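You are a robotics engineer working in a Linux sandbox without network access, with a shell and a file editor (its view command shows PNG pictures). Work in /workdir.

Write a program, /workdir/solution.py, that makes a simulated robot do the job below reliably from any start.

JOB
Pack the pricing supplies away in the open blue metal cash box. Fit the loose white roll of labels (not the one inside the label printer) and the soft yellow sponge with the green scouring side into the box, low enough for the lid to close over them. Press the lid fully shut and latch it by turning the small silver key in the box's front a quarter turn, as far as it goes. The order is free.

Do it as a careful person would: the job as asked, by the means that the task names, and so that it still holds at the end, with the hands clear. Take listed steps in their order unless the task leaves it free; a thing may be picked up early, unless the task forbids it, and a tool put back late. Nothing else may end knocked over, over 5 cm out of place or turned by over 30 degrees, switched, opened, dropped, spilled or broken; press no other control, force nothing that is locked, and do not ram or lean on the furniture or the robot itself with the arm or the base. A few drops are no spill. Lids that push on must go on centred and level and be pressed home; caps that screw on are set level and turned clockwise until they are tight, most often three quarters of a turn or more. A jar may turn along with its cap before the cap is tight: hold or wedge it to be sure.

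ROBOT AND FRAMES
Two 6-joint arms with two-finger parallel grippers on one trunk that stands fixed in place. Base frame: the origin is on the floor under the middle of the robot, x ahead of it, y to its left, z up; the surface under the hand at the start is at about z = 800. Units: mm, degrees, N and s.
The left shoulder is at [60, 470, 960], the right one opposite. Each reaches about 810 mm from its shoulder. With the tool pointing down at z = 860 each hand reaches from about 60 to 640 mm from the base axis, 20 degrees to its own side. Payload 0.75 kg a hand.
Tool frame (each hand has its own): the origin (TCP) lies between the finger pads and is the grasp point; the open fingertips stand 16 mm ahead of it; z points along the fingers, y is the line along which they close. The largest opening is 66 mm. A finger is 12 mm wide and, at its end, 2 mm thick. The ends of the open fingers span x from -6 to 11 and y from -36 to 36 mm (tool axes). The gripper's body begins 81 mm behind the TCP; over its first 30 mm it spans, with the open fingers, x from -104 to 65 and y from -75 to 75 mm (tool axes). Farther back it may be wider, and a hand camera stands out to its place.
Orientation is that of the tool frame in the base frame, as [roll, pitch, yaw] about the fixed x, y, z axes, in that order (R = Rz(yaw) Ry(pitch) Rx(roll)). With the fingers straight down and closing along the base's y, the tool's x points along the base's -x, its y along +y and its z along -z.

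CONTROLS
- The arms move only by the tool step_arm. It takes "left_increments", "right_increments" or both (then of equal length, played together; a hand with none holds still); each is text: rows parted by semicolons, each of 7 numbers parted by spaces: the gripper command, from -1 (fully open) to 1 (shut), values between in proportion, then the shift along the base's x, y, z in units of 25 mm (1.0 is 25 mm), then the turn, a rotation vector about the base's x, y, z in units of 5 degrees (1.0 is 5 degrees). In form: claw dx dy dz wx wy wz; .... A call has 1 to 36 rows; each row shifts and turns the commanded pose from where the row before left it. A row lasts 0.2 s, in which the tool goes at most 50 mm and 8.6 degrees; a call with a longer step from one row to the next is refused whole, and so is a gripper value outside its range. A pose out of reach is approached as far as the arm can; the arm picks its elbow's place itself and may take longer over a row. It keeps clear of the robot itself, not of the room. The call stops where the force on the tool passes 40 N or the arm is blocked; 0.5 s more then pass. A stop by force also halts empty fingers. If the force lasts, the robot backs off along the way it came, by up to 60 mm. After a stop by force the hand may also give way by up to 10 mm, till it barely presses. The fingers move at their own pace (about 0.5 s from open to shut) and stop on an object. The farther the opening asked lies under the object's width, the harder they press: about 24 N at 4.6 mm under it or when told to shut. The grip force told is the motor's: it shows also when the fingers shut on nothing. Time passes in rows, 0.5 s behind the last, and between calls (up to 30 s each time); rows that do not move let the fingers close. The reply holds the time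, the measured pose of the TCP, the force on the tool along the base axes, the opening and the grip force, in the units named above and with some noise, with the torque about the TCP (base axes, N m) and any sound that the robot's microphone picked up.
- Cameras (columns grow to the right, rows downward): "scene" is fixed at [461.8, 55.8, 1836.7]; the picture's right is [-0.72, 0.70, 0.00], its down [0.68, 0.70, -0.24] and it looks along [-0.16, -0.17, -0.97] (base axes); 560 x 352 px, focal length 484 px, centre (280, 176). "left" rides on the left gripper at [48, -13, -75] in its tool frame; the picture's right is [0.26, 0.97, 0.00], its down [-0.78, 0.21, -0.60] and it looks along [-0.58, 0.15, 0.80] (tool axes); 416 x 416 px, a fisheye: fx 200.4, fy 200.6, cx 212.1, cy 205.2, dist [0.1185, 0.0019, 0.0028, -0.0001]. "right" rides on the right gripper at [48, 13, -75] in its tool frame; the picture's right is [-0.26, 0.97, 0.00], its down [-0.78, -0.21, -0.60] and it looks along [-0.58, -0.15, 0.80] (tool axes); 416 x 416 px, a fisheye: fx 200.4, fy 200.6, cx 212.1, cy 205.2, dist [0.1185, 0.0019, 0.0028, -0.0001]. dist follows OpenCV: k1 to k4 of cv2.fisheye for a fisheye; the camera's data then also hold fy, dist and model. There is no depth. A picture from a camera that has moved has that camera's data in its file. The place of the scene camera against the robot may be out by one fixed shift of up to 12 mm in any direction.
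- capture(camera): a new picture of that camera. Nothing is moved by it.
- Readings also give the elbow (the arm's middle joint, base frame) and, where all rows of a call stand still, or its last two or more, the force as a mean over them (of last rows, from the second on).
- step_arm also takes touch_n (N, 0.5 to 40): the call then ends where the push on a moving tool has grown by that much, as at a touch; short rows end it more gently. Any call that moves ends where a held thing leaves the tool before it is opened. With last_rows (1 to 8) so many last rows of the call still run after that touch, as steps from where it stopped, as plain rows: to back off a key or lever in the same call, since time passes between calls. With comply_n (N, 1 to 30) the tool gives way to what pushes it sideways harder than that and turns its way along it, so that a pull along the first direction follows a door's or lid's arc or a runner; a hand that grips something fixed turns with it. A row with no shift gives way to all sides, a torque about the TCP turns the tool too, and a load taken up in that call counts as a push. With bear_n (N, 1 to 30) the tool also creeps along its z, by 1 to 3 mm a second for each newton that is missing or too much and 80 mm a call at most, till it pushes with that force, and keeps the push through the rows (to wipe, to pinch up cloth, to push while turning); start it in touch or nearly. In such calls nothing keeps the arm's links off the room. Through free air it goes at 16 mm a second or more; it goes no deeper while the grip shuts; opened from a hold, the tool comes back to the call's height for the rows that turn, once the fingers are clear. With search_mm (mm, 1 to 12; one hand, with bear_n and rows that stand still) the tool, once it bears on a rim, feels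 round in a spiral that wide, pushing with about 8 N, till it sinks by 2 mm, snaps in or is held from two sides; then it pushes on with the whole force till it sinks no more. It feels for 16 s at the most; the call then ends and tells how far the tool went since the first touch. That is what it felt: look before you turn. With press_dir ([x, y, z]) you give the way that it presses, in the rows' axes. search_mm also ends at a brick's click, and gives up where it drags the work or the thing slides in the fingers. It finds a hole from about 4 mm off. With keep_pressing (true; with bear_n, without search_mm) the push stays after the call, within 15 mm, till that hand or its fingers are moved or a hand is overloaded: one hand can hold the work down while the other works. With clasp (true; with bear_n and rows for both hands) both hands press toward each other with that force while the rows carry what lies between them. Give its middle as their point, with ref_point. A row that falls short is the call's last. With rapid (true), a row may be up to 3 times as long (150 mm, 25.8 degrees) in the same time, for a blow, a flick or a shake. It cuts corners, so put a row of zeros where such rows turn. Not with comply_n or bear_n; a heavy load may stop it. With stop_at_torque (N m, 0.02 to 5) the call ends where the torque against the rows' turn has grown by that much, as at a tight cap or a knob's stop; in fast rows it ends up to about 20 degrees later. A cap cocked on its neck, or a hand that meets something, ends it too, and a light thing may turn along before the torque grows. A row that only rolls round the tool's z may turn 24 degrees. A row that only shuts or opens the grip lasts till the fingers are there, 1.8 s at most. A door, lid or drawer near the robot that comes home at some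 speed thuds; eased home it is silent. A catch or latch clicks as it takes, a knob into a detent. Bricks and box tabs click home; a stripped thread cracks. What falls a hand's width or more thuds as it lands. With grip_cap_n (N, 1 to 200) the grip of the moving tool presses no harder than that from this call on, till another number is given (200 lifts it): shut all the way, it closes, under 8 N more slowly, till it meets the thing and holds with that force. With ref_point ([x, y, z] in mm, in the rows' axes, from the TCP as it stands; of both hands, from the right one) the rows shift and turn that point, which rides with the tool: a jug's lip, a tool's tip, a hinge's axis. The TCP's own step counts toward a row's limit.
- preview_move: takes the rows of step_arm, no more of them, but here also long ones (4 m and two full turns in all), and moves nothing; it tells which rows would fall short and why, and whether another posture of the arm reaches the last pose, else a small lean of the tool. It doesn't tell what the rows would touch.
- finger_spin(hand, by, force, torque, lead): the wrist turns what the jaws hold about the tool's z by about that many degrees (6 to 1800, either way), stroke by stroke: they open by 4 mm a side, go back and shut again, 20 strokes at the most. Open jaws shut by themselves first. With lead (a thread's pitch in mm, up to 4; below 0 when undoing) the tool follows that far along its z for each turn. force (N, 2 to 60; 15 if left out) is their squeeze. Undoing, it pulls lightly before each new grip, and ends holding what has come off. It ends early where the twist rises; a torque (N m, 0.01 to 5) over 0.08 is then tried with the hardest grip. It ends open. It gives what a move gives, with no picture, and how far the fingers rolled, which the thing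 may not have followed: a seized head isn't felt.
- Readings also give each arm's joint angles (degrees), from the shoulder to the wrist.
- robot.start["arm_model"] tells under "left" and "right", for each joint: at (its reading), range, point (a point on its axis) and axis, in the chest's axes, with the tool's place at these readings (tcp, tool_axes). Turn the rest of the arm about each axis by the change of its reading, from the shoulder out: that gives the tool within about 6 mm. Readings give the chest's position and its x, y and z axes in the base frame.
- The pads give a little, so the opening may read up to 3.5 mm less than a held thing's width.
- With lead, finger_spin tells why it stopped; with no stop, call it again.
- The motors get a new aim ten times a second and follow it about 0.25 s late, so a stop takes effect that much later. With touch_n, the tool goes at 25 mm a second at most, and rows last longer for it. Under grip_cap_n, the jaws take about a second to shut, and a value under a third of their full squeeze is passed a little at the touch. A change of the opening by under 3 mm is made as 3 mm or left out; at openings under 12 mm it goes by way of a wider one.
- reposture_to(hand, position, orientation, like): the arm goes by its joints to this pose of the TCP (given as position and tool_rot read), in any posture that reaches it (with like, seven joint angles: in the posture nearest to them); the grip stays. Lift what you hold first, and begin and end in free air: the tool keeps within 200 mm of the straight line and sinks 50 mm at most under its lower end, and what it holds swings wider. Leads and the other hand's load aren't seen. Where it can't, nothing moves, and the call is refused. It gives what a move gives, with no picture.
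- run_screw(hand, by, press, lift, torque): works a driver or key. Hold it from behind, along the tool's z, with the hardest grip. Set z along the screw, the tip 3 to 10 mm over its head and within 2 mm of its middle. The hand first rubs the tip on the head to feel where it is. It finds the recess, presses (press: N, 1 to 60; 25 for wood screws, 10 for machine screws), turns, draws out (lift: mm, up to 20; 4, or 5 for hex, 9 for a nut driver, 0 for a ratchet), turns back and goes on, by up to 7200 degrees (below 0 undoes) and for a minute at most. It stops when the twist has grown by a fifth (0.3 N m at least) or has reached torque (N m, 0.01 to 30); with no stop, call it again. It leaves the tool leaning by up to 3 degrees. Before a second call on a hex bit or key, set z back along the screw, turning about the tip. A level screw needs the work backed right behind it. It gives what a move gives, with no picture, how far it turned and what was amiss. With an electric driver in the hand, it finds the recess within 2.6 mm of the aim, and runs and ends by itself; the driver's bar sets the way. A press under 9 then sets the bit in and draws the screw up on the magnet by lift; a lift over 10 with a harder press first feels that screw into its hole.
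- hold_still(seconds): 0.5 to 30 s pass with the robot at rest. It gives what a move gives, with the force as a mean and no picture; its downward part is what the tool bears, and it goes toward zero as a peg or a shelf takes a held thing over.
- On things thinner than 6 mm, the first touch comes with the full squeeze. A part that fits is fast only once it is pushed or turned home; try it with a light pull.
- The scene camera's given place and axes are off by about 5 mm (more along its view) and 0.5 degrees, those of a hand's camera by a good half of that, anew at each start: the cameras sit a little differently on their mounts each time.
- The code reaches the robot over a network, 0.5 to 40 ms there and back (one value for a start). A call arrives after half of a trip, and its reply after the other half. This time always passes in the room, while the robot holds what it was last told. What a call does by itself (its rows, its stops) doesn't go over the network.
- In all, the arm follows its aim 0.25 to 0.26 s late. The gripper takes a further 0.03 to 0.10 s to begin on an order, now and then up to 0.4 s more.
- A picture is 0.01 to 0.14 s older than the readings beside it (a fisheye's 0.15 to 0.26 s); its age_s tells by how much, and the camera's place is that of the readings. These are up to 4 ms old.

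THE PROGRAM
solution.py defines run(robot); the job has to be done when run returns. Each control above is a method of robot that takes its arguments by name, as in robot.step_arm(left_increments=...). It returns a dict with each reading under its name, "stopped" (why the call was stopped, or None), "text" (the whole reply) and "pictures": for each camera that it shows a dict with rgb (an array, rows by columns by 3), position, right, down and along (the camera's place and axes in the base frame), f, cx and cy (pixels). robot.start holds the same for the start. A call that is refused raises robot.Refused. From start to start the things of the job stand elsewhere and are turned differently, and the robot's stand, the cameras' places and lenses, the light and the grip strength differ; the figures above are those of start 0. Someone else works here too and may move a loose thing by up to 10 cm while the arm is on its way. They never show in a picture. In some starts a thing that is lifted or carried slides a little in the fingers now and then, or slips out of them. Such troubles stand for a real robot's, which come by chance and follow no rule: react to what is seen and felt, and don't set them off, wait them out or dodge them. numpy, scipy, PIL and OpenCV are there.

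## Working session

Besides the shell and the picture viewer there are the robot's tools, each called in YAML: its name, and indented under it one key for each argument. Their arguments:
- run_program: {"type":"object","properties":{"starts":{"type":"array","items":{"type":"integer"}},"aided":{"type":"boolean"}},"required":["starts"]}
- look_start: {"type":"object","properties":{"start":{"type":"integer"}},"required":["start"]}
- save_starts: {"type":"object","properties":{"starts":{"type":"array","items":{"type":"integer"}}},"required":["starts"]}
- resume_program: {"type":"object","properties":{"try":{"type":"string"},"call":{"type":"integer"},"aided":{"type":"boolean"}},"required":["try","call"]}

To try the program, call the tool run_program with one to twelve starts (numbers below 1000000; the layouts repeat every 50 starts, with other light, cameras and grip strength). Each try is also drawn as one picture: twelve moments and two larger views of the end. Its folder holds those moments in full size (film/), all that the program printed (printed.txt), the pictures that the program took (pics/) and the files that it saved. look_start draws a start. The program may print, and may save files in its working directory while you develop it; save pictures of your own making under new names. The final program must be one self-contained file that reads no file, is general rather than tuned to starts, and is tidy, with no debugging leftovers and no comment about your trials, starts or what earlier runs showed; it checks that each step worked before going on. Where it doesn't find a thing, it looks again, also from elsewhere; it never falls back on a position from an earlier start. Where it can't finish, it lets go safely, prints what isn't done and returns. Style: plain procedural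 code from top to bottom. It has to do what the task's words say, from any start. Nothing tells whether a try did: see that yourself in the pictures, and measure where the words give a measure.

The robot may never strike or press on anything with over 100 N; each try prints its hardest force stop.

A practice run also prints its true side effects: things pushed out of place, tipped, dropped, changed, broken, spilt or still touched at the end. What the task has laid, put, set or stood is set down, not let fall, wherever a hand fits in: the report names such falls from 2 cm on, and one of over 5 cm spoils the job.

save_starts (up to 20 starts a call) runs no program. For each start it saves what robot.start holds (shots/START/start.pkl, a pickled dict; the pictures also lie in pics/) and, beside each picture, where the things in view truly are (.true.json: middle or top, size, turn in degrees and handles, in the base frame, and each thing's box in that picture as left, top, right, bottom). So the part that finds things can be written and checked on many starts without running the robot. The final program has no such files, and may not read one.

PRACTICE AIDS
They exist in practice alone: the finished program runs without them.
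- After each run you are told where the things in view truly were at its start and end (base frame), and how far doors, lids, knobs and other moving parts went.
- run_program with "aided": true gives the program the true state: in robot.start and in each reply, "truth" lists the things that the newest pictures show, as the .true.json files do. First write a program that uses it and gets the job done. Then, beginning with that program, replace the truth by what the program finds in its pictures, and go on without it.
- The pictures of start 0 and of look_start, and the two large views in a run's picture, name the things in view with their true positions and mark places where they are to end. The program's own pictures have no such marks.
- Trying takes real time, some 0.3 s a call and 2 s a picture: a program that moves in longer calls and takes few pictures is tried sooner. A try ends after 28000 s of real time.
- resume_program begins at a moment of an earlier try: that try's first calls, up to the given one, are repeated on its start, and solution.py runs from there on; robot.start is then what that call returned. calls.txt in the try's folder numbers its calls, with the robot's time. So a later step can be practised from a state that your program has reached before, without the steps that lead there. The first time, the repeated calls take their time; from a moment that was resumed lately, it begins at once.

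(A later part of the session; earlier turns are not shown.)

```bash
cd /workdir; cat dev/p6_find.py dev/p7_pack.py dev/p8_lid.py dev/p9_run.py; cat dev/logger.py; cat b.sh; cat dev/s.py
```

```text
# ---------------------------------------------------------------- finding things

def box_from_above(view):
    guess = search_box(view)
    fit = fit_box_from_above(view, guess) if guess else dict(share=0)
    return fit["x"] if fit["share"] > 0.3 else None


def box_has_moved(found):
    """Takes over a place found from above, where it differs from the one believed."""
    if found is None or np.all(np.abs(found[:3] - world["belief"][26:29]) < [14, 14, 4]):
        return False
    world["belief"] = np.concatenate([world["belief"][:26], found[:3], world["belief"][29:]])
    doubt_box(15, 3)
    return True


def box_for(hand):
    """The box as this hand now has it; where its camera can't tell, the scene's camera checks the belief."""
    box = sight_box(look(hand))
    if box is None and box_has_moved(box_from_above(look("scene"))):
        raise Trouble("the box has been moved")
    return box_frame() if box is None else box


def viewpoints(hand):
    """Reachable poses from which the hand's camera sees the whole box."""
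    box, side = box_frame(), arms[hand]["side"]
    for swing, distance, pitch, roll in ((10, 270, 45, 0), (45, 250, 60, 25), (45, 260, 54, -30), (15, 235, 42, 10),
                                         (55, 300, 52, 0), (35, 310, 46, -20), (60, 330, 48, 25), (25, 340, 42, 10)):
        d = box[:3, :3] @ turn(Z * swing * side) @ turn(Y * pitch) @ X
        T = frame(apply(box, [-10, 0, 0]) - distance * d, axes(d, np.cross(Z, d)) @ turn(Z * roll * side))
        if strain(hand, [T]) < 5:
            yield T


def table_viewpoints(hand):
    """Poses from which the hand's camera sees the parts of the table on its side."""
    for ahead, aside in ((300, 150), (260, 330), (380, 380), (200, 460)):
        yield frame([ahead, -aside * arms[hand]["side"], 1040], axes([0.45, 0, -1], Y))


def take_turn(hand):
    """Puts the other hand away and opens this one."""
    park(HANDS[hand == "left"])
    if arms[hand]["width"] < 65:
        set_fingers(hand, 66)


def view_box(hand):
    take_turn(hand)
    for T in viewpoints(hand):
        travel(hand, T)
        view = look(hand)
        if sight_box(view) is not None:
            return view
    raise Trouble("the %s hand's camera doesn't make out the box" % hand)


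def look_over_table():
    """Takes the scene's picture with both hands away; notes the box and what else stands about."""
    for hand in HANDS:
        park(hand)
    view = world["scene"] = look("scene")
    view["box"] = box_from_above(view)
    box_has_moved(view["box"])
    high, low = view["smooth"].max(2), view["smooth"].min(2)
    clutter = ((high - low) / (high + 20) > 0.35) & (view["blue"] < 0.3)
    view["clutter"] = cv2.GaussianBlur(cv2.dilate(clutter.astype(np.float32), np.ones((7, 7))), (0, 0), 3)
    return view


def find_box():
    """Finds the box, and learns from views of it the errors of both arms and of the scene's camera."""
    found = before = look_over_table()["box"]
    for hand in HANDS:
        if found is None:
            take_turn(hand)
            travel(hand, next(table_viewpoints(hand)))
            found = box_from_above(look(hand))
            box_has_moved(found)
    if found is None:
        raise Trouble("the box is nowhere to be seen")
    for hand in HANDS:
        take_turn(hand)
        seen = 0
        for T in list(viewpoints(hand))[:5]:
            travel(hand, T)
            seen += sight_box(look(hand)) is not None
        if seen < 2:
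            raise Trouble("the %s hand's camera doesn't make out the box" % hand)
    place = box_frame()[:3, 3]
    after = look_over_table()["box"]
    if before is not None and after is not None:
        if np.abs(after - before)[:2].max() > 6:
            raise Trouble("the box has been moved")
        world["scene_shift"] += place - after[[0, 1, 3]]
        world["belief"][26:28] = place[:2]


def find_thing(name, view, window):
    thing = (find_standing_roll if name == "roll" else find_sponge)(view, window, box_frame()[2, 3] + 1)
    if thing:
        world["things"][name] = thing
    return thing


def around(point, reach):
    return point[0] - reach, point[0] + reach, point[1] - reach, point[1] + reach


def table_window():
    x, y = box_frame()[:2, 3]
    return 130, x + 190, y - 560, y + 520


def locate(name):
    """Looks for a thing from above, then with the hands' cameras."""
    view = look_over_table()
    found = {other: find_thing(other, view, table_window()) for other in CARRY}
    thing = found[name]
    for hand in HANDS[::-1] if name == "roll" else HANDS:
        for T in table_viewpoints(hand):
            if thing is None:
                take_turn(hand)
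                travel(hand, T)
                thing = find_thing(name, look(hand), table_window())
    if thing is None:
        world["things"].pop(name, None)
        raise Trouble("the %s is nowhere to be seen" % name)
    view["clutter"][cover(view, apply(inv(view["camera"]) @ thing["pose"], thing_points(thing)[::4]), 14)] = 0


# ---------------------------------------------------------------- packing

def in_box(name):
    thing = world["things"].get(name)
    return thing is not None and np.all(np.abs(apply(inv(box_frame()), thing["pose"][:3, 3])[:2]) < [66, 108])


def plan_carry(name):
    """The hand, the grip and the kind of spot; where no one hand does it well, by way of the table's middle."""
    thing, inside, outside = world["things"][name], list(spots_in_box(name)), list(spots_between_hands(name))
    cost, hand, grip = best_carry(name, inside)
    if cost > 50:
        first, helper, first_grip = best_carry(name, outside)
        if first < cost - 30:
            world["things"][name] = dict(thing, pose=box_frame() @ best_place(helper, name, first_grip, outside)[1])
            second = best_carry(name, inside)[0]
            world["things"][name] = thing
            if first + second < cost - 20:
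                return helper, first_grip, spots_between_hands
    if hand is None:
        raise Trouble("no hand can take the %s where it is" % name)
    return hand, grip, spots_in_box


def match_turn(seen, pose):
    """The thing's newly seen frame, turned by its symmetry to lie nearest to the former one."""
    change = yaw_of(pose[:3, 0]) - yaw_of(seen["pose"][:3, 0])
    return seen["pose"] @ flat(0, 0, change if seen["round"] else 180 * round(change / 180), 0)


def home_in(hand, name, grip):
    """Brings the open fingers over the thing by the hand's camera, and gives the thing's frame."""
    thing, pose = world["things"][name], best_pick(hand, name, grip)[1]
    travel(hand, hover(thing, pose @ grip, 70))
    for above, within in ((70, 40), (30, 10), (10, 7)):
        settle(hand, hover(thing, pose @ grip, above), 1.5, 2)
        seen = find_thing(name, look(hand), around(pose[:3, 3], 90))
        if seen is None or seen["height"] != thing["height"] \
                or np.linalg.norm(apply(match_turn(seen, pose), grip[:3, 3]) - apply(pose, grip[:3, 3])) > within:
            raise Trouble("the %s is not where it was" % name)
        pose = match_turn(seen, pose)
    settle(hand, hover(thing, pose @ grip, 6), 1.0)
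    return pose


def holds(hand):
    arm = arms[hand]
    if arm["load"] and arm["width"] < 8:
        arm["load"] = None
    return arm["load"] is not None


def pick_up(name):
    hand, grip, spots = plan_carry(name)
    take_turn(hand)
    pose = home_in(hand, name, grip)
    goal = pose @ grip
    line(hand, [goal], 4, free=False, rest=2)
    if tool(hand)[2, 3] - goal[2, 3] > 13:
        raise Trouble("the fingers did not go down beside the %s" % name)
    settle(hand, goal, 4, 1)
    held = inv(pose) @ tool(hand)
    world["set_down"].discard(name)
    arms[hand]["load"] = dict(name=name, grip=grip, held=held, spots=spots, taken=tool(hand),
                              points=apply(inv(held), thing_points(world["things"][name])))
    set_fingers(hand, 0, SQUEEZE[name])
    if not holds(hand):
        raise Trouble("the fingers shut beside the %s" % name)
    if line(hand, [shifted(goal, CARRY[name] * Z)], 8)["stopped"] or not holds(hand):
        raise Trouble("the %s did not come up" % name)
    settle(hand, shifted(goal, CARRY[name] * Z), 4, 1)


def let_go(hand):
    name = arms[hand]["load"]["name"]
    arms[hand]["load"] = None
    set_fingers(hand, 66)
    raise_hand(hand, CARRY[name] + 10)


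def put_down(hand):
    load = arms[hand]["load"]
    name, held = load["name"], load["held"]
    spot = best_place(hand, name, load["grip"], list(load["spots"](name)))[1]
    if spot is None:
        raise Trouble("the %s hand reaches no place for the %s" % (hand, name))
    travel(hand, shifted(box_frame() @ spot @ held, CARRY[name] * Z))
    goal = box_for(hand) @ spot @ held
    settle(hand, shifted(goal, (CARRY[name] - 6) * Z), 2, 2)
    stopped = line(hand, [shifted(goal, 22 * Z)], 8)["stopped"] \
        or line(hand, [shifted(goal, -3 * Z)], 4, free=False, rest=2)["stopped"]
    if stopped or not holds(hand) or tool(hand)[2, 3] - goal[2, 3] > 16:
        raise Trouble("the %s did not go down to its place" % name)
    let_go(hand)
    world["set_down"].add(name)
    del world["things"][name]
    find_thing(name, look(hand), around((goal @ inv(held))[:3, 3], 70))


def pack(name):
    for _ in range(3):
        if not any(map(holds, HANDS)):
            locate(name)
            if in_box(name) and name in world["set_down"]:
                return
            pick_up(name)
        put_down(next(filter(holds, HANDS)))
        if in_box(name):
            return
    raise Trouble("the %s doesn't come to lie in the box" % name)


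# ---------------------------------------------------------------- the lid

def astride_lid(hand, way, angle, depth):
    """The tool in the box frame, a finger on either side of the lid's side edge, the tips this deep past it."""
    side, lid = -arms[hand]["side"], lid_frame(angle)
    d = turn(Z * -side * way[0]) @ turn(Y * way[1]) @ X
    return tip_at(apply(lid, [-135, BOX_Y * side, LID_H / 2]) + d * depth, axes(d, lid[:3, 2] * -side))


def best_lid_way():
    """The hand, and the swing and pitch from which it comes at the lid."""
    options = []
    for hand in HANDS:
        for way in np.mgrid[50:91:8, 14:29:7].reshape(2, -1).T.tolist():
            poses = [astride_lid(hand, way, LID_OPEN, -40)]
            poses += [astride_lid(hand, way, angle, 30) for angle in np.linspace(LID_OPEN, 10, 8)]
            cost = strain(hand, [box_frame() @ T for T in poses]) + 0.2 * abs(82 - way[0]) + 0.3 * abs(way[1] - 21)
            options.append((cost + 15 * (hand == "right"), hand, way))
    if np.isinf(min(options)[0]):
        raise Trouble("no hand reaches the lid")
    return min(options)[1:]


def lid_stands_open(view):
    points = apply(box_frame() @ lid_frame(LID_OPEN), [[-a, y, 0] for a in (110, 145) for y in (-70, 0, 70)])
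    return sample(view["blue"], project(view, apply(inv(view["camera"]), points))[None]).mean() > 0.4


def lower_lid():
    """Eases the lid down between the fingers, which slip out sideways at the end."""
    hand, way = best_lid_way()
    view_box(hand)
    travel(hand, box_frame() @ astride_lid(hand, way, LID_OPEN, -40))
    box = box_for(hand)
    line(hand, [box @ astride_lid(hand, way, LID_OPEN, 30)], 10)
    arms[hand]["grip"] = 1 - 48 / 33
    for angles, step, rest in ((np.linspace(LID_OPEN, 22, 14), 14, 0), ((16, 10.5), 4, 1)):
        line(hand, [box @ astride_lid(hand, way, angle, 30) for angle in angles], step, free=False, rest=rest)
    low = box @ astride_lid(hand, way, 10.5, 30)
    back = -unit(low[:3, 2] * [1, 1, 0])
    line(hand, [shifted(low, 26 * back)], 3, free=False, rest=0)
    line(hand, [shifted(low, 60 * back + 10 * Z)], 10, free=False)
    world["lid"] = 0.0
    doubt_box(6, 2)
    raise_hand(hand, 70)
    world["lid"] = LID_OPEN
    take_turn(hand)
    travel(hand, next(viewpoints(hand)))
    if lid_stands_open(look(hand)):
        raise Trouble("the lid did not come along")
    world["lid"] = 0.0


def press_lid():
    """Presses on the lid near its front with shut fingers; their height tells whether it is home."""
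    def over_lid(hand, tilt, height):
        return tip_at([-62, -45 * arms[hand]["side"], HINGE_H + LID_H + height], axes(turn(Y * -tilt) @ -Z, Y))

    _, hand, tilt = min((strain(hand, [box_frame() @ over_lid(hand, tilt, z) for z in (-20, 65)]) + 0.3 * tilt
                         + 5 * (hand == "right"), hand, tilt) for hand in HANDS for tilt in (0, 8, 16, 24))
    view_box(hand)
    travel(hand, box_frame() @ over_lid(hand, tilt, 65))
    box = box_for(hand)
    set_fingers(hand, 0)
    line(hand, [box @ over_lid(hand, tilt, 12)], 8)
    line(hand, [box @ over_lid(hand, tilt, -14)], 4, free=False, rest=3)
    gap = (tool(hand) - box @ over_lid(hand, tilt, 0))[2, 3]
    line(hand, [box @ over_lid(hand, tilt, 55)], 10)
    if gap > 3:
        raise Trouble("the lid stays ajar")


# ---------------------------------------------------------------- the job

def withdraw(hand):
    """Gets a hand away from the work after a mishap, with what it still holds."""
    arm = arms[hand]
    if arm["load"]:
        set_fingers(hand, 0, SQUEEZE[arm["load"]["name"]])
    rise = TABLE + 100 - apply(tool(hand), TIP)[2]
    if rise > 0:
        set_fingers(hand, 0, SQUEEZE[arm["load"]["name"]]) if holds(hand) else set_fingers(hand, min(arm["width"] + 12, 66))
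        send(hand, between(arm["aim"], shifted(arm["aim"], rise * Z), 10), 2)
    holds(hand)
    park(hand)


def attempt(step, *arguments):
    """Does a step of the job; after a mishap it withdraws, looks anew and tries again."""
    for tries_left in range(5, -1, -1):
        try:
            return step(*arguments)
        except (Trouble, world["robot"].Refused) as trouble:
            if not tries_left:
                raise
            print("Trying again, since %s." % trouble)
        for hand in HANDS:
            withdraw(hand)
        doubt_box(6, 2)
        look_over_table()


def run(robot):
    set_up(robot)
    for hand in HANDS:
        look(hand, robot.start["pictures"][hand])
    steps = [("find the box", find_box), ("pack the roll", pack, "roll"), ("pack the sponge", pack, "sponge"),
             ("lower the lid", lower_lid), ("press the lid shut", press_lid), ("turn the key", latch)]
    try:
        while steps:
            attempt(*steps[0][1:])
            del steps[0]
    except (Trouble, robot.Refused) as trouble:
        print("Giving up, since %s. Not done: %s." % (trouble, ", ".join(step[0] for step in steps)))
    for hand in HANDS:
        withdraw(hand)
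    if not steps:
        print("The roll and the sponge are in the box, the lid is shut and the key is turned.")


# ---- dev harness
import pickle as _pk, traceback as _tb, time as _tm
np.set_printoptions(precision=1, suppress=True, linewidth=200)
_LOG=[]; _D=[0]
def dbg(*a):
    print('  '*_D[0]+'#%d'%(len(_LOG)-1),*a,file=open('trace.txt','a'))
class _Rob:
    def __init__(s,r): s._r=r; s.start=r.start; s.Refused=r.Refused; _LOG.append(('start',{},r.start)); s.n=0
    def __getattr__(s,n):
        f=getattr(s._r,n)
        def g(**k):
            r=f(**k); s.n+=1; _LOG.append((n,k,r))
            if n=='step_arm':
                h='left' if 'left_increments' in k else 'right'
                ex=[l for l in r['text'].split('\n') if not l.startswith(('left','right','chest','clock'))]
                if r['stopped'] or 'sound' in r['text'] or 'hear' in r['text']:
                    dbg('CALL',h,'STOP' if r['stopped'] else '',r['stopped'],ex)
            return r
        return g
def _clk(): return next(r['clock'] for n,k,r in _LOG[::-1] if 'clock' in r)
def TRUTH():
    T={}
    for n,k,r in _LOG:
        for t in r.get('truth',[]) or []: T[t['name']+('_top' if 'top' in t else '')]=t
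    return T
def _tr():
    T=TRUTH(); o=[]
    for k,s in (('label roll','R'),('sponge','S'),('cash box','B')):
        if k in T: o.append('%s(%.0f,%.0f,%.0f)'%(s,*T[k]['centre']))
    for k,s in (('cash box lid','L'),('cash box key','K')):
        if k in T and 'now' in T[k]: o.append('%s%.1f'%(s,T[k]['now']))
    return ' '.join(o)
def _s(v):
    if isinstance(v,np.ndarray): return '[%.1f %.1f %.1f y%.0f]'%(*v[:3,3],yaw_of(v[:3,0])) if v.shape==(4,4) else str(v)
    if isinstance(v,dict): return _s(v['pose'])+' h%.0f'%v['height'] if 'pose' in v else (v.get('hand') or 'scene')+':%d'%v.get('idx',-1) if 'smooth' in v else 'dict'
    if isinstance(v,(tuple,list)): return '('+', '.join(map(_s,v[:6]))+')'
    if isinstance(v,float): return '%.1f'%v
    return getattr(v,'__name__',None) or str(v)
def _wrap(name,enter):
    f=globals()[name]
    def g(*a,**k):
        if enter: dbg('>',name,_s(a),'t=%.0f'%_clk()); _D[0]+=1
        try: r=f(*a,**k)
        except Trouble as e:
            if enter: dbg('TROUBLE',e)
            raise
        finally: _D[0]-=enter
        dbg('<',name,'' if enter else _s(a[:2]),'=',_s(r),'|',_tr()); return r
    globals()[name]=g
for _n in 'find_box pack locate pick_up home_in put_down lower_lid press_lid latch read_key twist_key flatten_key withdraw'.split(): _wrap(_n,1)
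for _n in 'box_from_above sight_box find_thing plan_carry best_lid_way lid_stands_open key_angle best_pinch'.split(): _wrap(_n,0)
_line=line
def line(hand,goals,step=15.0,**o):
    r=_line(hand,goals,step,**o); a=arms[hand]; T=tool(hand)
    if o.get('free') is False or a['load']: dbg('line',hand,'p',T[:3,3],'err',T[:3,3]-goals[-1][:3,3],'rot',turn_of(T[:3,:3]@goals[-1][:3,:3].T),'q',a['q'].round(0),'F',a['force'],'w',a['width'],'g',r[hand+'_grasp_force'])
    return r
_sf=set_fingers
def set_fingers(hand,width,force=200):
    _sf(hand,width,force)
    if width<60: dbg('fingers',hand,width,force,'->',arms[hand]['width'],_LOG[-1][2][hand+'_grasp_force'])
_VIEWS=[]; _look=look
def look(camera,pic=None):
    v=_look(camera,pic); v['idx']=len(_VIEWS); _VIEWS.append(dict(name=camera,n=world['robot'].n,pic=pic or _LOG[-1][2]['pictures'][camera],camera=v['camera'],free=v['free']>0,box=box_frame(),lid=world['lid'],tool=tool(camera) if camera in HANDS else None,truth=TRUTH())); return v
_run=run
def run(robot):
    try: _run(_Rob(robot))
    except Exception:
        dbg(_tb.format_exc()); raise
    finally:
        dbg('END t=%.0f'%_clk(),'cpu %.0f'%_tm.process_time(),_tr()); _pk.dump(_LOG,open('log.pkl','wb')); _pk.dump(_VIEWS,open('views.pkl','wb'))
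import sys,glob,re
for pat in sys.argv[1:]:
  for d in sorted(glob.glob('/workdir/runs/%s*'%pat),key=lambda d:(d.split('/')[-1][:3],int(re.findall(r'start(\d+)',d)[0]))):
    try: L=open(d+'/trace.txt').read().split('\n')
    except OSError: print(d,'no trace'); continue
    o=[]
    for l in L:
        l=l.strip(); n=l.split(' ')[0]
        if 'TROUBLE' in l: 
            t=l.split('TROUBLE')[1].strip()
            if not o or t[:50] not in o[-1]: o.append('%s!%s'%(n,t[:50]))
        elif 'STOP' in l: o.append('%s STOP %s'%(n,re.sub(r'stopped in |\(|hand\)|the ','',l.split('STOP')[1])[:36]))
        elif 'CALL' in l and 'thud' not in l: o.append(n+l.split('None')[1][:40])
        elif 'thud' in l: o.append(n+'thud')
        elif '< plan_carry' in l: o.append(l.split('(')[1][0]+':'+l.split('= (')[1][0]+('~' if 'between' in l else ''))
        elif '< key_angle' in l: o.append('K%s/%s'%(l.split(') = ')[1].split(' ')[0],l.split(' K')[-1] if ' K' in l else ''))
        elif '< best_pinch' in l: o.append(l.split(' = ')[1].split(' |')[0].replace(' ','').replace('eft','').replace('ight',''))
        elif '< sight_box' in l and '= None' in l: o.append(n+'nobox')
        elif '< find_thing' in l and '= None' in l: o.append(n+'no'+l.split('(')[1].split(':')[0].replace(', ','/'))
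        elif re.search(r'fingers \w+ 0 6 ',l): o.append('w'+l.split('-> ')[1].replace(' ','/'))
        elif 'END' in l: o.append(l.split('END')[1])
        elif 'Traceback' in l: o.append('CRASH')
    print(d.split('/')[-1],' '.join(o))cat: b.sh: No such file or directory
```

run_program:
  starts: [0,2,4,5,11,18,7]
  aided: true

```text
start 0: the program ran to its end; ended at 237 s after 123 calls; force stops 0; side effects: none; picture: runs/026_start0/film.png
truly, at the start (base frame, mm): label roll middle [416.0, -276.0, 831.0], turned -35.0 degrees; cash box top [478.0, -50.0, 803.0], turned -90.0 degrees; sponge middle [322.0, 188.0, 816.0]; cash box lid middle [601.0, -50.0, 933.0], turned to 105.0 degrees (shut 0.0, open 105.0); cash box key middle [381.0, -46.0, 826.0], turned to -0.0 degrees (shut 0.0, open 90.0); cash box middle [471.0, -50.0, 828.0], turned -90.0 degrees; rubber stamp middle [530.0, -330.0, 839.0], turned -90.0 degrees; stock card middle [540.0, 170.0, 800.0], turned -90.0 degrees; ink pad middle [620.0, -240.0, 808.0], turned -90.0 degrees
truly, at the end (base frame, mm): label roll middle [416.0, -276.0, 831.0], turned -35.0 degrees; sponge middle [322.0, 188.0, 816.0]; cash box lid middle [468.0, -87.0, 876.0], turned to -0.0 degrees (shut 0.0, open 105.0); cash box key middle [384.0, -101.0, 832.0], turned to 90.0 degrees (shut 0.0, open 90.0); spray bottle middle [525.0, 530.0, 935.0], turned -70.0 degrees; rubber stamp middle [530.0, -330.0, 839.0], turned -90.0 degrees
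truly, parts that move: cash box lid turns from 0 (shut) to 105 (open) degrees: 105 at the start, -0 to 105 on the way, -0 at the end; cash box key turns from 0 (shut) to 90 (open) degrees: -0 at the start, -0 to 90 on the way, 90 at the end; spray bottle trigger turns from 0 (shut) to 20 (open) degrees: -0 at the start, -0 to -0 on the way, -0 at the end

start 2: the program ran to its end; ended at 167 s after 82 calls; force stops 0; side effects: none; picture: runs/026_start2/film.png
truly, at the start (base frame, mm): label roll middle [285.0, -427.0, 831.0], turned -98.0 degrees; cash box top [498.0, -91.0, 803.0], turned -86.0 degrees; sponge middle [311.0, 179.0, 816.0]; cash box lid middle [621.0, -82.0, 933.0], turned to 105.0 degrees (shut 0.0, open 105.0); cash box key middle [401.0, -93.0, 826.0], turned to -0.0 degrees (shut 0.0, open 90.0); rubber stamp middle [530.0, -380.0, 839.0], turned -90.0 degrees; cash box middle [490.0, -91.0, 828.0], turned -86.0 degrees; stock card middle [540.0, 120.0, 800.0], turned -90.0 degrees; ink pad middle [620.0, -290.0, 808.0], turned -90.0 degrees
truly, at the end (base frame, mm): label roll middle [285.0, -427.0, 831.0], turned -98.0 degrees; sponge middle [311.0, 179.0, 816.0]; cash box lid middle [486.0, -90.0, 876.0], turned to -0.0 degrees (shut 0.0, open 105.0); cash box key middle [400.0, -94.0, 832.0], turned to 90.0 degrees (shut 0.0, open 90.0); spray bottle middle [525.0, 480.0, 935.0], turned -70.0 degrees; rubber stamp middle [530.0, -380.0, 839.0], turned -90.0 degrees
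truly, parts that move: cash box lid turns from 0 (shut) to 105 (open) degrees: 105 at the start, -0 to 105 on the way, -0 at the end; cash box key turns from 0 (shut) to 90 (open) degrees: -0 at the start, -0 to 90 on the way, 90 at the end; spray bottle trigger turns from 0 (shut) to 20 (open) degrees: -0 at the start, -0 to -0 on the way, -0 at the end

start 4: the program ran to its end; ended at 244 s after 125 calls; force stops 0; side effects: cash box was pushed out of place; picture: runs/026_start4/film.png
truly, at the start (base frame, mm): label roll middle [315.0, -258.0, 831.0], turned -150.0 degrees; cash box top [478.0, -100.0, 803.0], turned -90.0 degrees; sponge middle [472.0, 244.0, 816.0]; cash box lid middle [601.0, -100.0, 933.0], turned to 105.0 degrees (shut 0.0, open 105.0); cash box key middle [381.0, -96.0, 826.0], turned to -0.0 degrees (shut 0.0, open 90.0); cash box middle [470.0, -100.0, 828.0], turned -90.0 degrees; stock card middle [540.0, 120.0, 800.0], turned -90.0 degrees; rubber stamp middle [530.0, -380.0, 839.0], turned -90.0 degrees
truly, at the end (base frame, mm): label roll middle [316.0, -261.0, 831.0], turned -150.0 degrees; sponge middle [472.0, 244.0, 816.0]; cash box lid middle [473.0, -155.0, 876.0], turned to -0.0 degrees (shut 0.0, open 105.0); cash box key middle [389.0, -175.0, 829.0], turned to 37.1 degrees (shut 0.0, open 90.0); spray bottle trigger middle [513.0, 514.0, 1025.0], turned to -0.0 degrees (shut 0.0, open 20.0); spray bottle middle [525.0, 480.0, 935.0], turned -70.0 degrees; rubber stamp middle [530.0, -380.0, 839.0], turned -90.0 degrees; cash box middle [476.0, -154.0, 828.0], turned -74.0 degrees
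truly, parts that move: cash box lid turns from 0 (shut) to 105 (open) degrees: 105 at the start, -0 to 105 on the way, -0 at the end; cash box key turns from 0 (shut) to 90 (open) degrees: -0 at the start, -0 to 46.6 on the way, 37.1 at the end; spray bottle trigger turns from 0 (shut) to 20 (open) degrees: -0 at the start, -0 to -0 on the way, -0 at the end

start 5: the program ran to its end; ended at 174 s after 89 calls; force stops 0; side effects: none; picture: runs/026_start5/film.png
truly, at the start (base frame, mm): label roll middle [265.0, -284.0, 831.0], turned 159.0 degrees; cash box top [478.0, 0.0, 803.0], turned -90.0 degrees; sponge middle [423.0, 337.0, 816.0]; cash box lid middle [601.0, 0.0, 933.0], turned to 105.0 degrees (shut 0.0, open 105.0); cash box key middle [381.0, 4.0, 826.0], turned to -0.0 degrees (shut 0.0, open 90.0); cash box middle [471.0, 0.0, 828.0], turned -90.0 degrees; stock card middle [540.0, 220.0, 800.0], turned -90.0 degrees; rubber stamp middle [530.0, -280.0, 839.0], turned -90.0 degrees
truly, at the end (base frame, mm): label roll middle [265.0, -284.0, 831.0], turned 159.0 degrees; sponge middle [423.0, 337.0, 816.0]; cash box lid middle [469.0, 4.0, 876.0], turned to -0.0 degrees (shut 0.0, open 105.0); cash box key middle [383.0, 8.0, 832.0], turned to 90.0 degrees (shut 0.0, open 90.0); spray bottle trigger middle [512.0, 614.0, 1025.0], turned to -0.0 degrees (shut 0.0, open 20.0); spray bottle middle [525.0, 580.0, 935.0], turned -70.0 degrees; rubber stamp middle [530.0, -280.0, 839.0], turned -90.0 degrees; stock card middle [540.0, 220.0, 800.0], turned -90.0 degrees; measuring jug middle [530.0, -660.0, 872.0], turned 10.0 degrees
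truly, parts that move: cash box lid turns from 0 (shut) to 105 (open) degrees: 105 at the start, -0 to 105 on the way, -0 at the end; cash box key turns from 0 (shut) to 90 (open) degrees: -0 at the start, -0 to 90 on the way, 90 at the end; spray bottle trigger turns from 0 (shut) to 20 (open) degrees: -0 at the start, -0 to -0 on the way, -0 at the end

start 11: the program ran to its end; ended at 169 s after 85 calls; force stops 0; side effects: none; picture: runs/026_start11/film.png
truly, at the start (base frame, mm): label roll middle [452.0, -330.0, 831.0], turned 103.0 degrees; cash box top [478.0, 0.0, 803.0], turned -90.0 degrees; sponge middle [479.0, 376.0, 816.0]; cash box lid middle [601.0, 0.0, 933.0], turned to 105.0 degrees (shut 0.0, open 105.0); cash box key middle [381.0, 4.0, 826.0], turned to -0.0 degrees (shut 0.0, open 90.0); cash box middle [471.0, 0.0, 828.0], turned -90.0 degrees; rubber stamp middle [530.0, -280.0, 839.0], turned -90.0 degrees; stock card middle [540.0, 220.0, 800.0], turned -90.0 degrees
truly, at the end (base frame, mm): label roll middle [452.0, -330.0, 831.0], turned 103.0 degrees; sponge middle [479.0, 376.0, 816.0]; cash box lid middle [469.0, 4.0, 876.0], turned to -0.0 degrees (shut 0.0, open 105.0); cash box key middle [383.0, 7.0, 832.0], turned to 90.0 degrees (shut 0.0, open 90.0); spray bottle trigger middle [512.0, 614.0, 1025.0], turned to -0.0 degrees (shut 0.0, open 20.0); spray bottle middle [525.0, 580.0, 935.0], turned -70.0 degrees; rubber stamp middle [530.0, -280.0, 839.0], turned -90.0 degrees; measuring jug middle [530.0, -660.0, 872.0], turned 10.0 degrees; stock card middle [540.0, 220.0, 800.0], turned -90.0 degrees
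truly, parts that move: cash box lid turns from 0 (shut) to 105 (open) degrees: 105 at the start, -0 to 105 on the way, -0 at the end; cash box key turns from 0 (shut) to 90 (open) degrees: -0 at the start, -0 to 90 on the way, 90 at the end; spray bottle trigger turns from 0 (shut) to 20 (open) degrees: -0 at the start, -0 to -0 on the way, -0 at the end; print key slides from 0 (shut) to 3 (open) mm: -0 at the start, -0 to -0 on the way, -0 at the end

start 18: the program ran to its end; ended at 147 s after 69 calls; force stops 0; side effects: none; picture: runs/026_start18/film.png
truly, at the start (base frame, mm): label roll middle [371.0, -166.0, 831.0], turned 2.0 degrees; cash box top [528.0, -50.0, 803.0], turned -90.0 degrees; sponge middle [313.0, 192.0, 816.0]; cash box lid middle [651.0, -50.0, 933.0], turned to 105.0 degrees (shut 0.0, open 105.0); cash box key middle [431.0, -46.0, 826.0], turned to -0.0 degrees (shut 0.0, open 90.0); cash box middle [521.0, -50.0, 828.0], turned -90.0 degrees; rubber stamp middle [580.0, -330.0, 839.0], turned -90.0 degrees
truly, at the end (base frame, mm): label roll middle [355.0, -193.0, 831.0], turned 2.0 degrees; sponge middle [313.0, 192.0, 816.0]; cash box lid middle [536.0, -13.0, 876.0], turned to -0.0 degrees (shut 0.0, open 105.0); cash box key middle [450.0, -11.0, 829.0], turned to 44.3 degrees (shut 0.0, open 90.0); spray bottle middle [575.0, 530.0, 935.0], turned -70.0 degrees; rubber stamp middle [580.0, -330.0, 839.0], turned -90.0 degrees
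truly, parts that move: cash box lid turns from 0 (shut) to 105 (open) degrees: 105 at the start, -0 to 105 on the way, -0 at the end; cash box key turns from 0 (shut) to 90 (open) degrees: -0 at the start, -0 to 44.3 on the way, 44.3 at the end; spray bottle trigger turns from 0 (shut) to 20 (open) degrees: -0 at the start, -0 to -0 on the way, -0 at the end

start 7: the program ran to its end; ended at 151 s after 77 calls; force stops 0; side effects: none; picture: runs/026_start7/film.png
truly, at the start (base frame, mm): label roll middle [394.0, -129.0, 831.0], turned -174.0 degrees; cash box top [528.0, 50.0, 803.0], turned -90.0 degrees; sponge middle [506.0, 380.0, 816.0]; cash box lid middle [651.0, 50.0, 933.0], turned to 105.0 degrees (shut 0.0, open 105.0); cash box key middle [431.0, 54.0, 826.0], turned to -0.0 degrees (shut 0.0, open 90.0); cash box middle [521.0, 50.0, 828.0], turned -90.0 degrees
truly, at the end (base frame, mm): label roll middle [394.0, -129.0, 831.0], turned -174.0 degrees; sponge middle [506.0, 380.0, 816.0]; cash box lid middle [516.0, 51.0, 876.0], turned to -0.0 degrees (shut 0.0, open 105.0); cash box key middle [430.0, 53.0, 832.0], turned to 90.0 degrees (shut 0.0, open 90.0); measuring jug middle [580.0, -610.0, 872.0], turned 10.0 degrees; spray bottle middle [575.0, 630.0, 935.0], turned -70.0 degrees
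truly, parts that move: cash box lid turns from 0 (shut) to 105 (open) degrees: 105 at the start, -0 to 105 on the way, -0 at the end; cash box key turns from 0 (shut) to 90 (open) degrees: -0 at the start, -0 to 90 on the way, 90 at the end; spray bottle trigger turns from 0 (shut) to 20 (open) degrees: -0 at the start, -0 to -0 on the way, -0 at the end
```

```bash
cd /workdir; python3 dev/s.py 026; for s in 0 2 4 5 11 18 7; do echo == $s; grep -E "press|key_angle|TROUBLE" runs/026_start$s/trace.txt | cut -c1-150; done; cat dev/b.sh
```

```text
026_start0 #35thud K-1/-0.0 (r,76,46) K45/46.2 K52/46.3 K48/42.6 K42/39.3 #122!the key doesn't go to its stop  t=237 cpu 6 R(416,-276,831) S(322,188,816) B(472,-86,828) L-0.0 K90.0
026_start2 #35thud K0/-0.0 (r,76,46) K45/46.2 K90/90.0  t=167 cpu 5 R(285,-427,831) S(311,179,816) B(490,-90,828) L-0.0 K90.0
026_start4 #36thud #42nobox K0/-0.0 (r,76,46) K46/46.6 K49/46.6 K47/42.9 K41/39.7 #124!the key doesn't go to its stop  t=244 cpu 6 R(316,-261,831) S(472,244,816) B(476,-154,828) L-0.0 K37.1
026_start5 #35thud K0/-0.0 (r,76,46) K46/46.4 K90/90.0  t=174 cpu 5 R(265,-284,831) S(423,337,816) B(473,4,828) L-0.0 K90.0
026_start7 #36thud K-1/-0.0 (l,44,42) K40/40.8 K90/90.0  t=151 cpu 5 R(394,-129,831) S(506,380,816) B(519,51,828) L-0.0 K90.0
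026_start11 #35thud K-1/-0.0 (r,76,46) K47/46.9 K90/90.0  t=169 cpu 5 R(452,-330,831) S(479,376,816) B(472,4,828) L-0.0 K90.0
026_start18 #35thud K0/-0.0 (r,76,46) KNone/44.3 KNone/44.3 KNone/44.3 #68!the key can't be made out  t=147 cpu 5 R(355,-193,831) S(313,192,816) B(540,-13,828) L-0.0 K44.3
== 0
    #42 < key_angle (left:17, [483.3 -49.0 799.4 y0]) = -1 | R(416,-276,831) S(322,188,816) B(470,-50,828) L-0.0 K-0.0
    #66 < key_angle (right:20, [481.0 -49.6 800.0 y-0]) = 45 | R(416,-276,831) S(322,188,816) B(470,-47,828) L-0.0 K46.2
    #73 press right -1.5 4 [1.  1.  7.4] [1.3 3.7 6.9]
    #74 press right -6.524000180331464 -1 [-0.7 -1.1  1.9] [2.6 9.6 6.7]
    #75 press right -11.936423160028781 -6 [-0.8 -7.8 -2.4] [ 6.8 17.1 -2.1]
    #76 press right -12.133547763258514 -11 [-0.7 -5.8 -4. ] [1.8 8.  8.2]
    #80 < key_angle (right:23, [480.2 -48.1 800.6 y3]) = 52 | R(416,-276,831) S(322,188,816) B(470,-60,828) L-0.0 K46.3
    #87 press right -1.5 4 [ 1.7 -0.6  8. ] [1.3 3.7 7. ]
    #88 press right -4.9300018347567605 -1 [-0.2  0.1  4.6] [1.6 7.2 7.9]
    #89 press right -11.530439135584878 -6 [-2.1 -6.  -3.9] [ 2.  10.8  6.2]
    #90 press right -13.56076337407138 -11 [ -1.9 -10.   -8.9] [0.1 5.9 6. ]
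    #94 < key_angle (right:26, [479.6 -58.7 800.8 y7]) = 48 | R(416,-276,831) S(322,188,816) B(471,-75,828) L-0.0 K42.6
    #102 press right -1.5 4 [0.4 0.6 7.5] [1.3 4.7 7.3]
    #103 press right -6.054950744132973 -1 [-1.4 -0.   3.3] [1.2 7.7 7.9]
    #104 press right -12.544384230139306 -6 [-2.2 -6.8 -4. ] [1.  8.6 7. ]
    #108 < key_angle (right:29, [482.7 -87.1 801.1 y11]) = 42 | R(416,-276,831) S(322,188,816) B(472,-86,828) L-0.0 K39.3
    #116 press right -1.5 4 [ 1.8 -1.7  9.9] [-1.8 -0.6 12. ]
    #117 press right -3.769667837545201 -1 [ 2.2 -1.6  9.7] [-1.4  3.1 20.3]
    #118 press right -8.710087407407936 -6 [ 2.3 -1.7  9.6] [-2.5  6.  23.4]
    #119 press right -15.01591936978408 -11 [ 2.  -6.8  2. ] [-0.2  7.7 16.4]
    #120 press right -16.25144927131314 -16 [ 2.3 -6.8  1.8] [-2.4  7.9 24.3]
    #121 press right -17.467619717164716 -21 [ 3.1 -6.4  1.7] [-6.5  3.9 30.9]
  #122 TROUBLE the key doesn't go to its stop
== 2
    #42 < key_angle (left:17, [491.7 -84.8 799.7 y4]) = 0 | R(285,-427,831) S(311,179,816) B(490,-91,828) L-0.0 K-0.0
    #61 < key_angle (right:20, [490.5 -86.1 800.9 y4]) = 45 | R(285,-427,831) S(311,179,816) B(490,-90,828) L-0.0 K46.2
    #70 press right -1.5 4 [ 1.2 -1.3 10.7] [0.9 2.3 9.4]
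    #71 press right -4.156351832823463 -1 [ 1.7 -1.2 10.6] [ 0.2  5.3 17.4]
    #72 press right -9.44349437496423 -6 [ 1.6 -1.2 10.7] [-0.   7.  19.2]
    #73 press right -16.202859686044327 -11 [ 1.5 -1.2 10.7] [ 1.7 11.9 20.9]
    #74 press right -18.0 -16 [ 1.5 -4.2  7. ] [-0.8  7.8 20.6]
    #75 press right -18.0 -21 [ 1.7 -5.1  3.4] [-3.   4.5 22.2]
    #76 press right -18.0 -26 [ 2.3 -5.   3.3] [-6.5  0.2 29. ]
    #77 press right -18.0 -31 [ 3.7 -4.3  3.3] [-9.7 -4.5 33.5]
    #81 < key_angle (right:23, [490.5 -85.4 800.9 y4]) = 90 | R(285,-427,831) S(311,179,816) B(490,-90,828) L-0.0 K90.0
== 4
    #42 < key_angle (left:17, [471.4 -97.2 801.9 y0]) = 0 | R(315,-258,831) S(472,244,816) B(471,-100,828) L-0.0 K-0.0
    #62 < key_angle (right:20, [472.4 -94.6 801.1 y-0]) = 46 | R(314,-260,831) S(472,244,816) B(470,-96,828) L-0.0 K46.6
    #73 press right -1.5 4 [1.1 0.2 8.7] [0.7 2.4 6.6]
    #74 press right -5.662000726976328 -1 [0.5 1.8 6.2] [2.9 9.7 8.4]
    #75 press right -13.975444662902841 -6 [-1.6 -8.7 -4.6] [ 2.  10.9  4.7]
    #79 < key_angle (right:23, [472.3 -92.9 801.5 y3]) = 49 | R(314,-260,831) S(472,244,816) B(470,-111,828) L-0.0 K46.6
    #90 press right -1.5 4 [-1.2  0.8  7.3] [-0.2  0.7  6.2]
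    #91 press right -6.337998429165729 -1 [-1.3  1.1  4.2] [1.6 7.6 8.1]
    #92 press right -13.96381634851694 -6 [-3.5 -6.5 -4. ] [ 1.6 10.1  6.4]
    #93 press right -15.493475851880927 -11 [-2.9 -9.6 -8.4] [-0.1  7.6  6.8]
    #97 < key_angle (right:26, [471.3 -106.0 801.6 y8]) = 47 | R(316,-259,831) S(472,244,816) B(471,-126,828) L-0.0 K42.9
    #105 press right -1.5 4 [0.4 1.2 7.9] [0.8 3.4 7.4]
    #106 press right -6.698525173960974 -1 [-0.7 -0.2  3.5] [0.3 7.  8.3]
    #107 press right -13.044770887586361 -6 [-1.5 -7.  -2.9] [0.  7.1 8.5]
    #108 press right -14.05687161288001 -11 [ -1.9  -9.6 -10.1] [-0.9  5.4  6.2]
    #112 < key_angle (right:29, [472.4 -120.5 801.6 y12]) = 41 | R(317,-260,833) S(472,244,816) B(473,-140,828) L-0.0 K39.7
    #120 press right -1.5 4 [-0.2  2.6  6.5] [1.1 3.2 7.8]
    #121 press right -8.080404586730875 -1 [-2.  -2.1  1.1] [0.1 7.  7.7]
    #122 press right -12.43969149305834 -6 [-1.6 -6.5 -2.6] [-1.   5.9  7.9]
    #123 press right -13.900145466155001 -11 [ -2.7  -9.4 -10.3] [-0.4  5.5  6.7]
  #124 TROUBLE the key doesn't go to its stop
== 5
    #42 < key_angle (left:17, [478.5 6.0 800.6 y1]) = 0 | R(265,-284,831) S(423,337,816) B(470,1,828) L-0.0 K-0.0
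    #68 < key_angle (right:20, [480.0 7.3 800.8 y-0]) = 46 | R(265,-284,831) S(423,337,816) B(472,4,828) L-0.0 K46.4
    #77 press left -1.5 4 [ 0.9 -3.5 10.6] [-1.9  3.   8.2]
    #78 press left -2.0145867347162807 -1 [ 1.1 -3.6 10.5] [-5.5  7.1 14.2]
    #79 press left -4.865252193806427 -6 [ 3.1 -6.8 10. ] [-11.3  21.6  15.3]
    #80 press left -6.025666227666605 -11 [ 4.  -9.6  8.2] [-11.2  21.1  17.2]
    #81 press left -4.409378305804772 -16 [  4.  -11.3   4.6] [ 0.6 -6.8 20.1]
    #82 press left -2.0 -21 [  4.3 -11.5   3.2] [  1.  -11.1  23.7]
    #83 press left -2.0 -26 [  4.3 -11.6   3.1] [  1.7 -13.2  28.4]
    #84 press left -2.0 -31 [  4.5 -11.7   3. ] [-1.2 -8.8 33.2]
    #88 < key_angle (left:23, [481.0 8.7 801.0 y-0]) = 90 | R(265,-284,831) S(423,337,816) B(473,4,828) L-0.0 K90.0
== 11
    #42 < key_angle (left:17, [477.0 0.4 800.7 y0]) = -1 | R(452,-330,831) S(479,376,816) B(470,1,828) L-0.0 K-0.0
    #64 < key_angle (right:20, [476.4 1.9 800.6 y-1]) = 47 | R(452,-330,831) S(479,376,816) B(471,6,828) L-0.0 K46.9
    #73 press left -1.5 4 [ 0.9 -2.5 10.4] [-0.1 -0.7 11.6]
    #74 press left -3.0298943334394135 -1 [ 1.9 -5.3  9.9] [-8.1 16.9 11.8]
    #75 press left -4.272464748136972 -6 [ 2.1 -7.3  6.9] [-8.3 16.9 12.6]
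    #76 press left -4.942467593797316 -11 [ 2.2 -8.5  4.1] [-2.4  3.7 16.4]
    #77 press left -4.393496155835782 -16 [ 2.5 -8.7  4. ] [-1.  -4.  23.4]
    #78 press left -3.6553810544572656 -21 [ 3.3 -9.9  4.2] [-4.   1.5 24.1]
    #79 press left -2.0 -26 [  4.1 -10.7   4. ] [-2.8 -4.3 30.1]
    #80 press left -2.0 -31 [  5.1 -11.9   3.8] [-3.2 -2.8 32.7]
    #84 < key_angle (left:23, [478.9 2.2 801.1 y-1]) = 90 | R(452,-330,831) S(479,376,816) B(472,4,828) L-0.0 K90.0
== 18
    #42 < key_angle (left:17, [532.2 -52.3 799.2 y-1]) = 0 | R(371,-166,831) S(313,192,816) B(522,-54,828) L-0.0 K-0.0
    #63 < key_angle (right:20, [549.0 -52.8 801.4 y2]) = None | R(355,-193,831) S(313,192,816) B(540,-13,828) L-0.0 K44.3
    #65 < key_angle (right:21, [549.2 -53.3 801.5 y2]) = None | R(355,-193,831) S(313,192,816) B(540,-13,828) L-0.0 K44.3
    #68 < key_angle (left:22, [550.0 -53.3 802.3 y2]) = None | R(355,-193,831) S(313,192,816) B(540,-13,828) L-0.0 K44.3
    #68 TROUBLE the key can't be made out
  #68 TROUBLE the key can't be made out
== 7
    #42 < key_angle (left:17, [529.3 50.2 800.7 y0]) = -1 | R(394,-129,831) S(506,380,816) B(520,51,828) L-0.0 K-0.0
    #60 < key_angle (left:20, [527.1 51.1 800.9 y-0]) = 40 | R(394,-129,831) S(506,380,816) B(518,52,828) L-0.0 K40.8
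    #67 press left -1.5 4 [ 0.6 -1.6 10.2] [ 0.2 -3.  10.4]
    #68 press left -3.853790316723503 -1 [ 2.  -4.3  9.5] [-10.3  16.7  11.7]
    #69 press left -6.071677570084351 -6 [ 2.  -7.3  5.4] [-11.1  17.7  12.9]
    #70 press left -6.787427316927781 -11 [ 2.4 -8.4  2.4] [-2.5  3.9 16.7]
    #71 press left -6.376537488830797 -16 [ 2.9 -8.9  2.4] [ 0.4 -4.  22.9]
    #72 press left -5.486157244302623 -21 [  4.1 -10.2   2.5] [-0.8 -4.2 26.6]
    #76 < key_angle (left:23, [528.5 49.7 801.2 y-0]) = 90 | R(394,-129,831) S(506,380,816) B(519,51,828) L-0.0 K90.0
#!/bin/bash
cd /workdir; cat dev/p[0-9]_*.py > dev/lib.py; cat dev/lib.py "$@" dev/logger.py > solution.py
```

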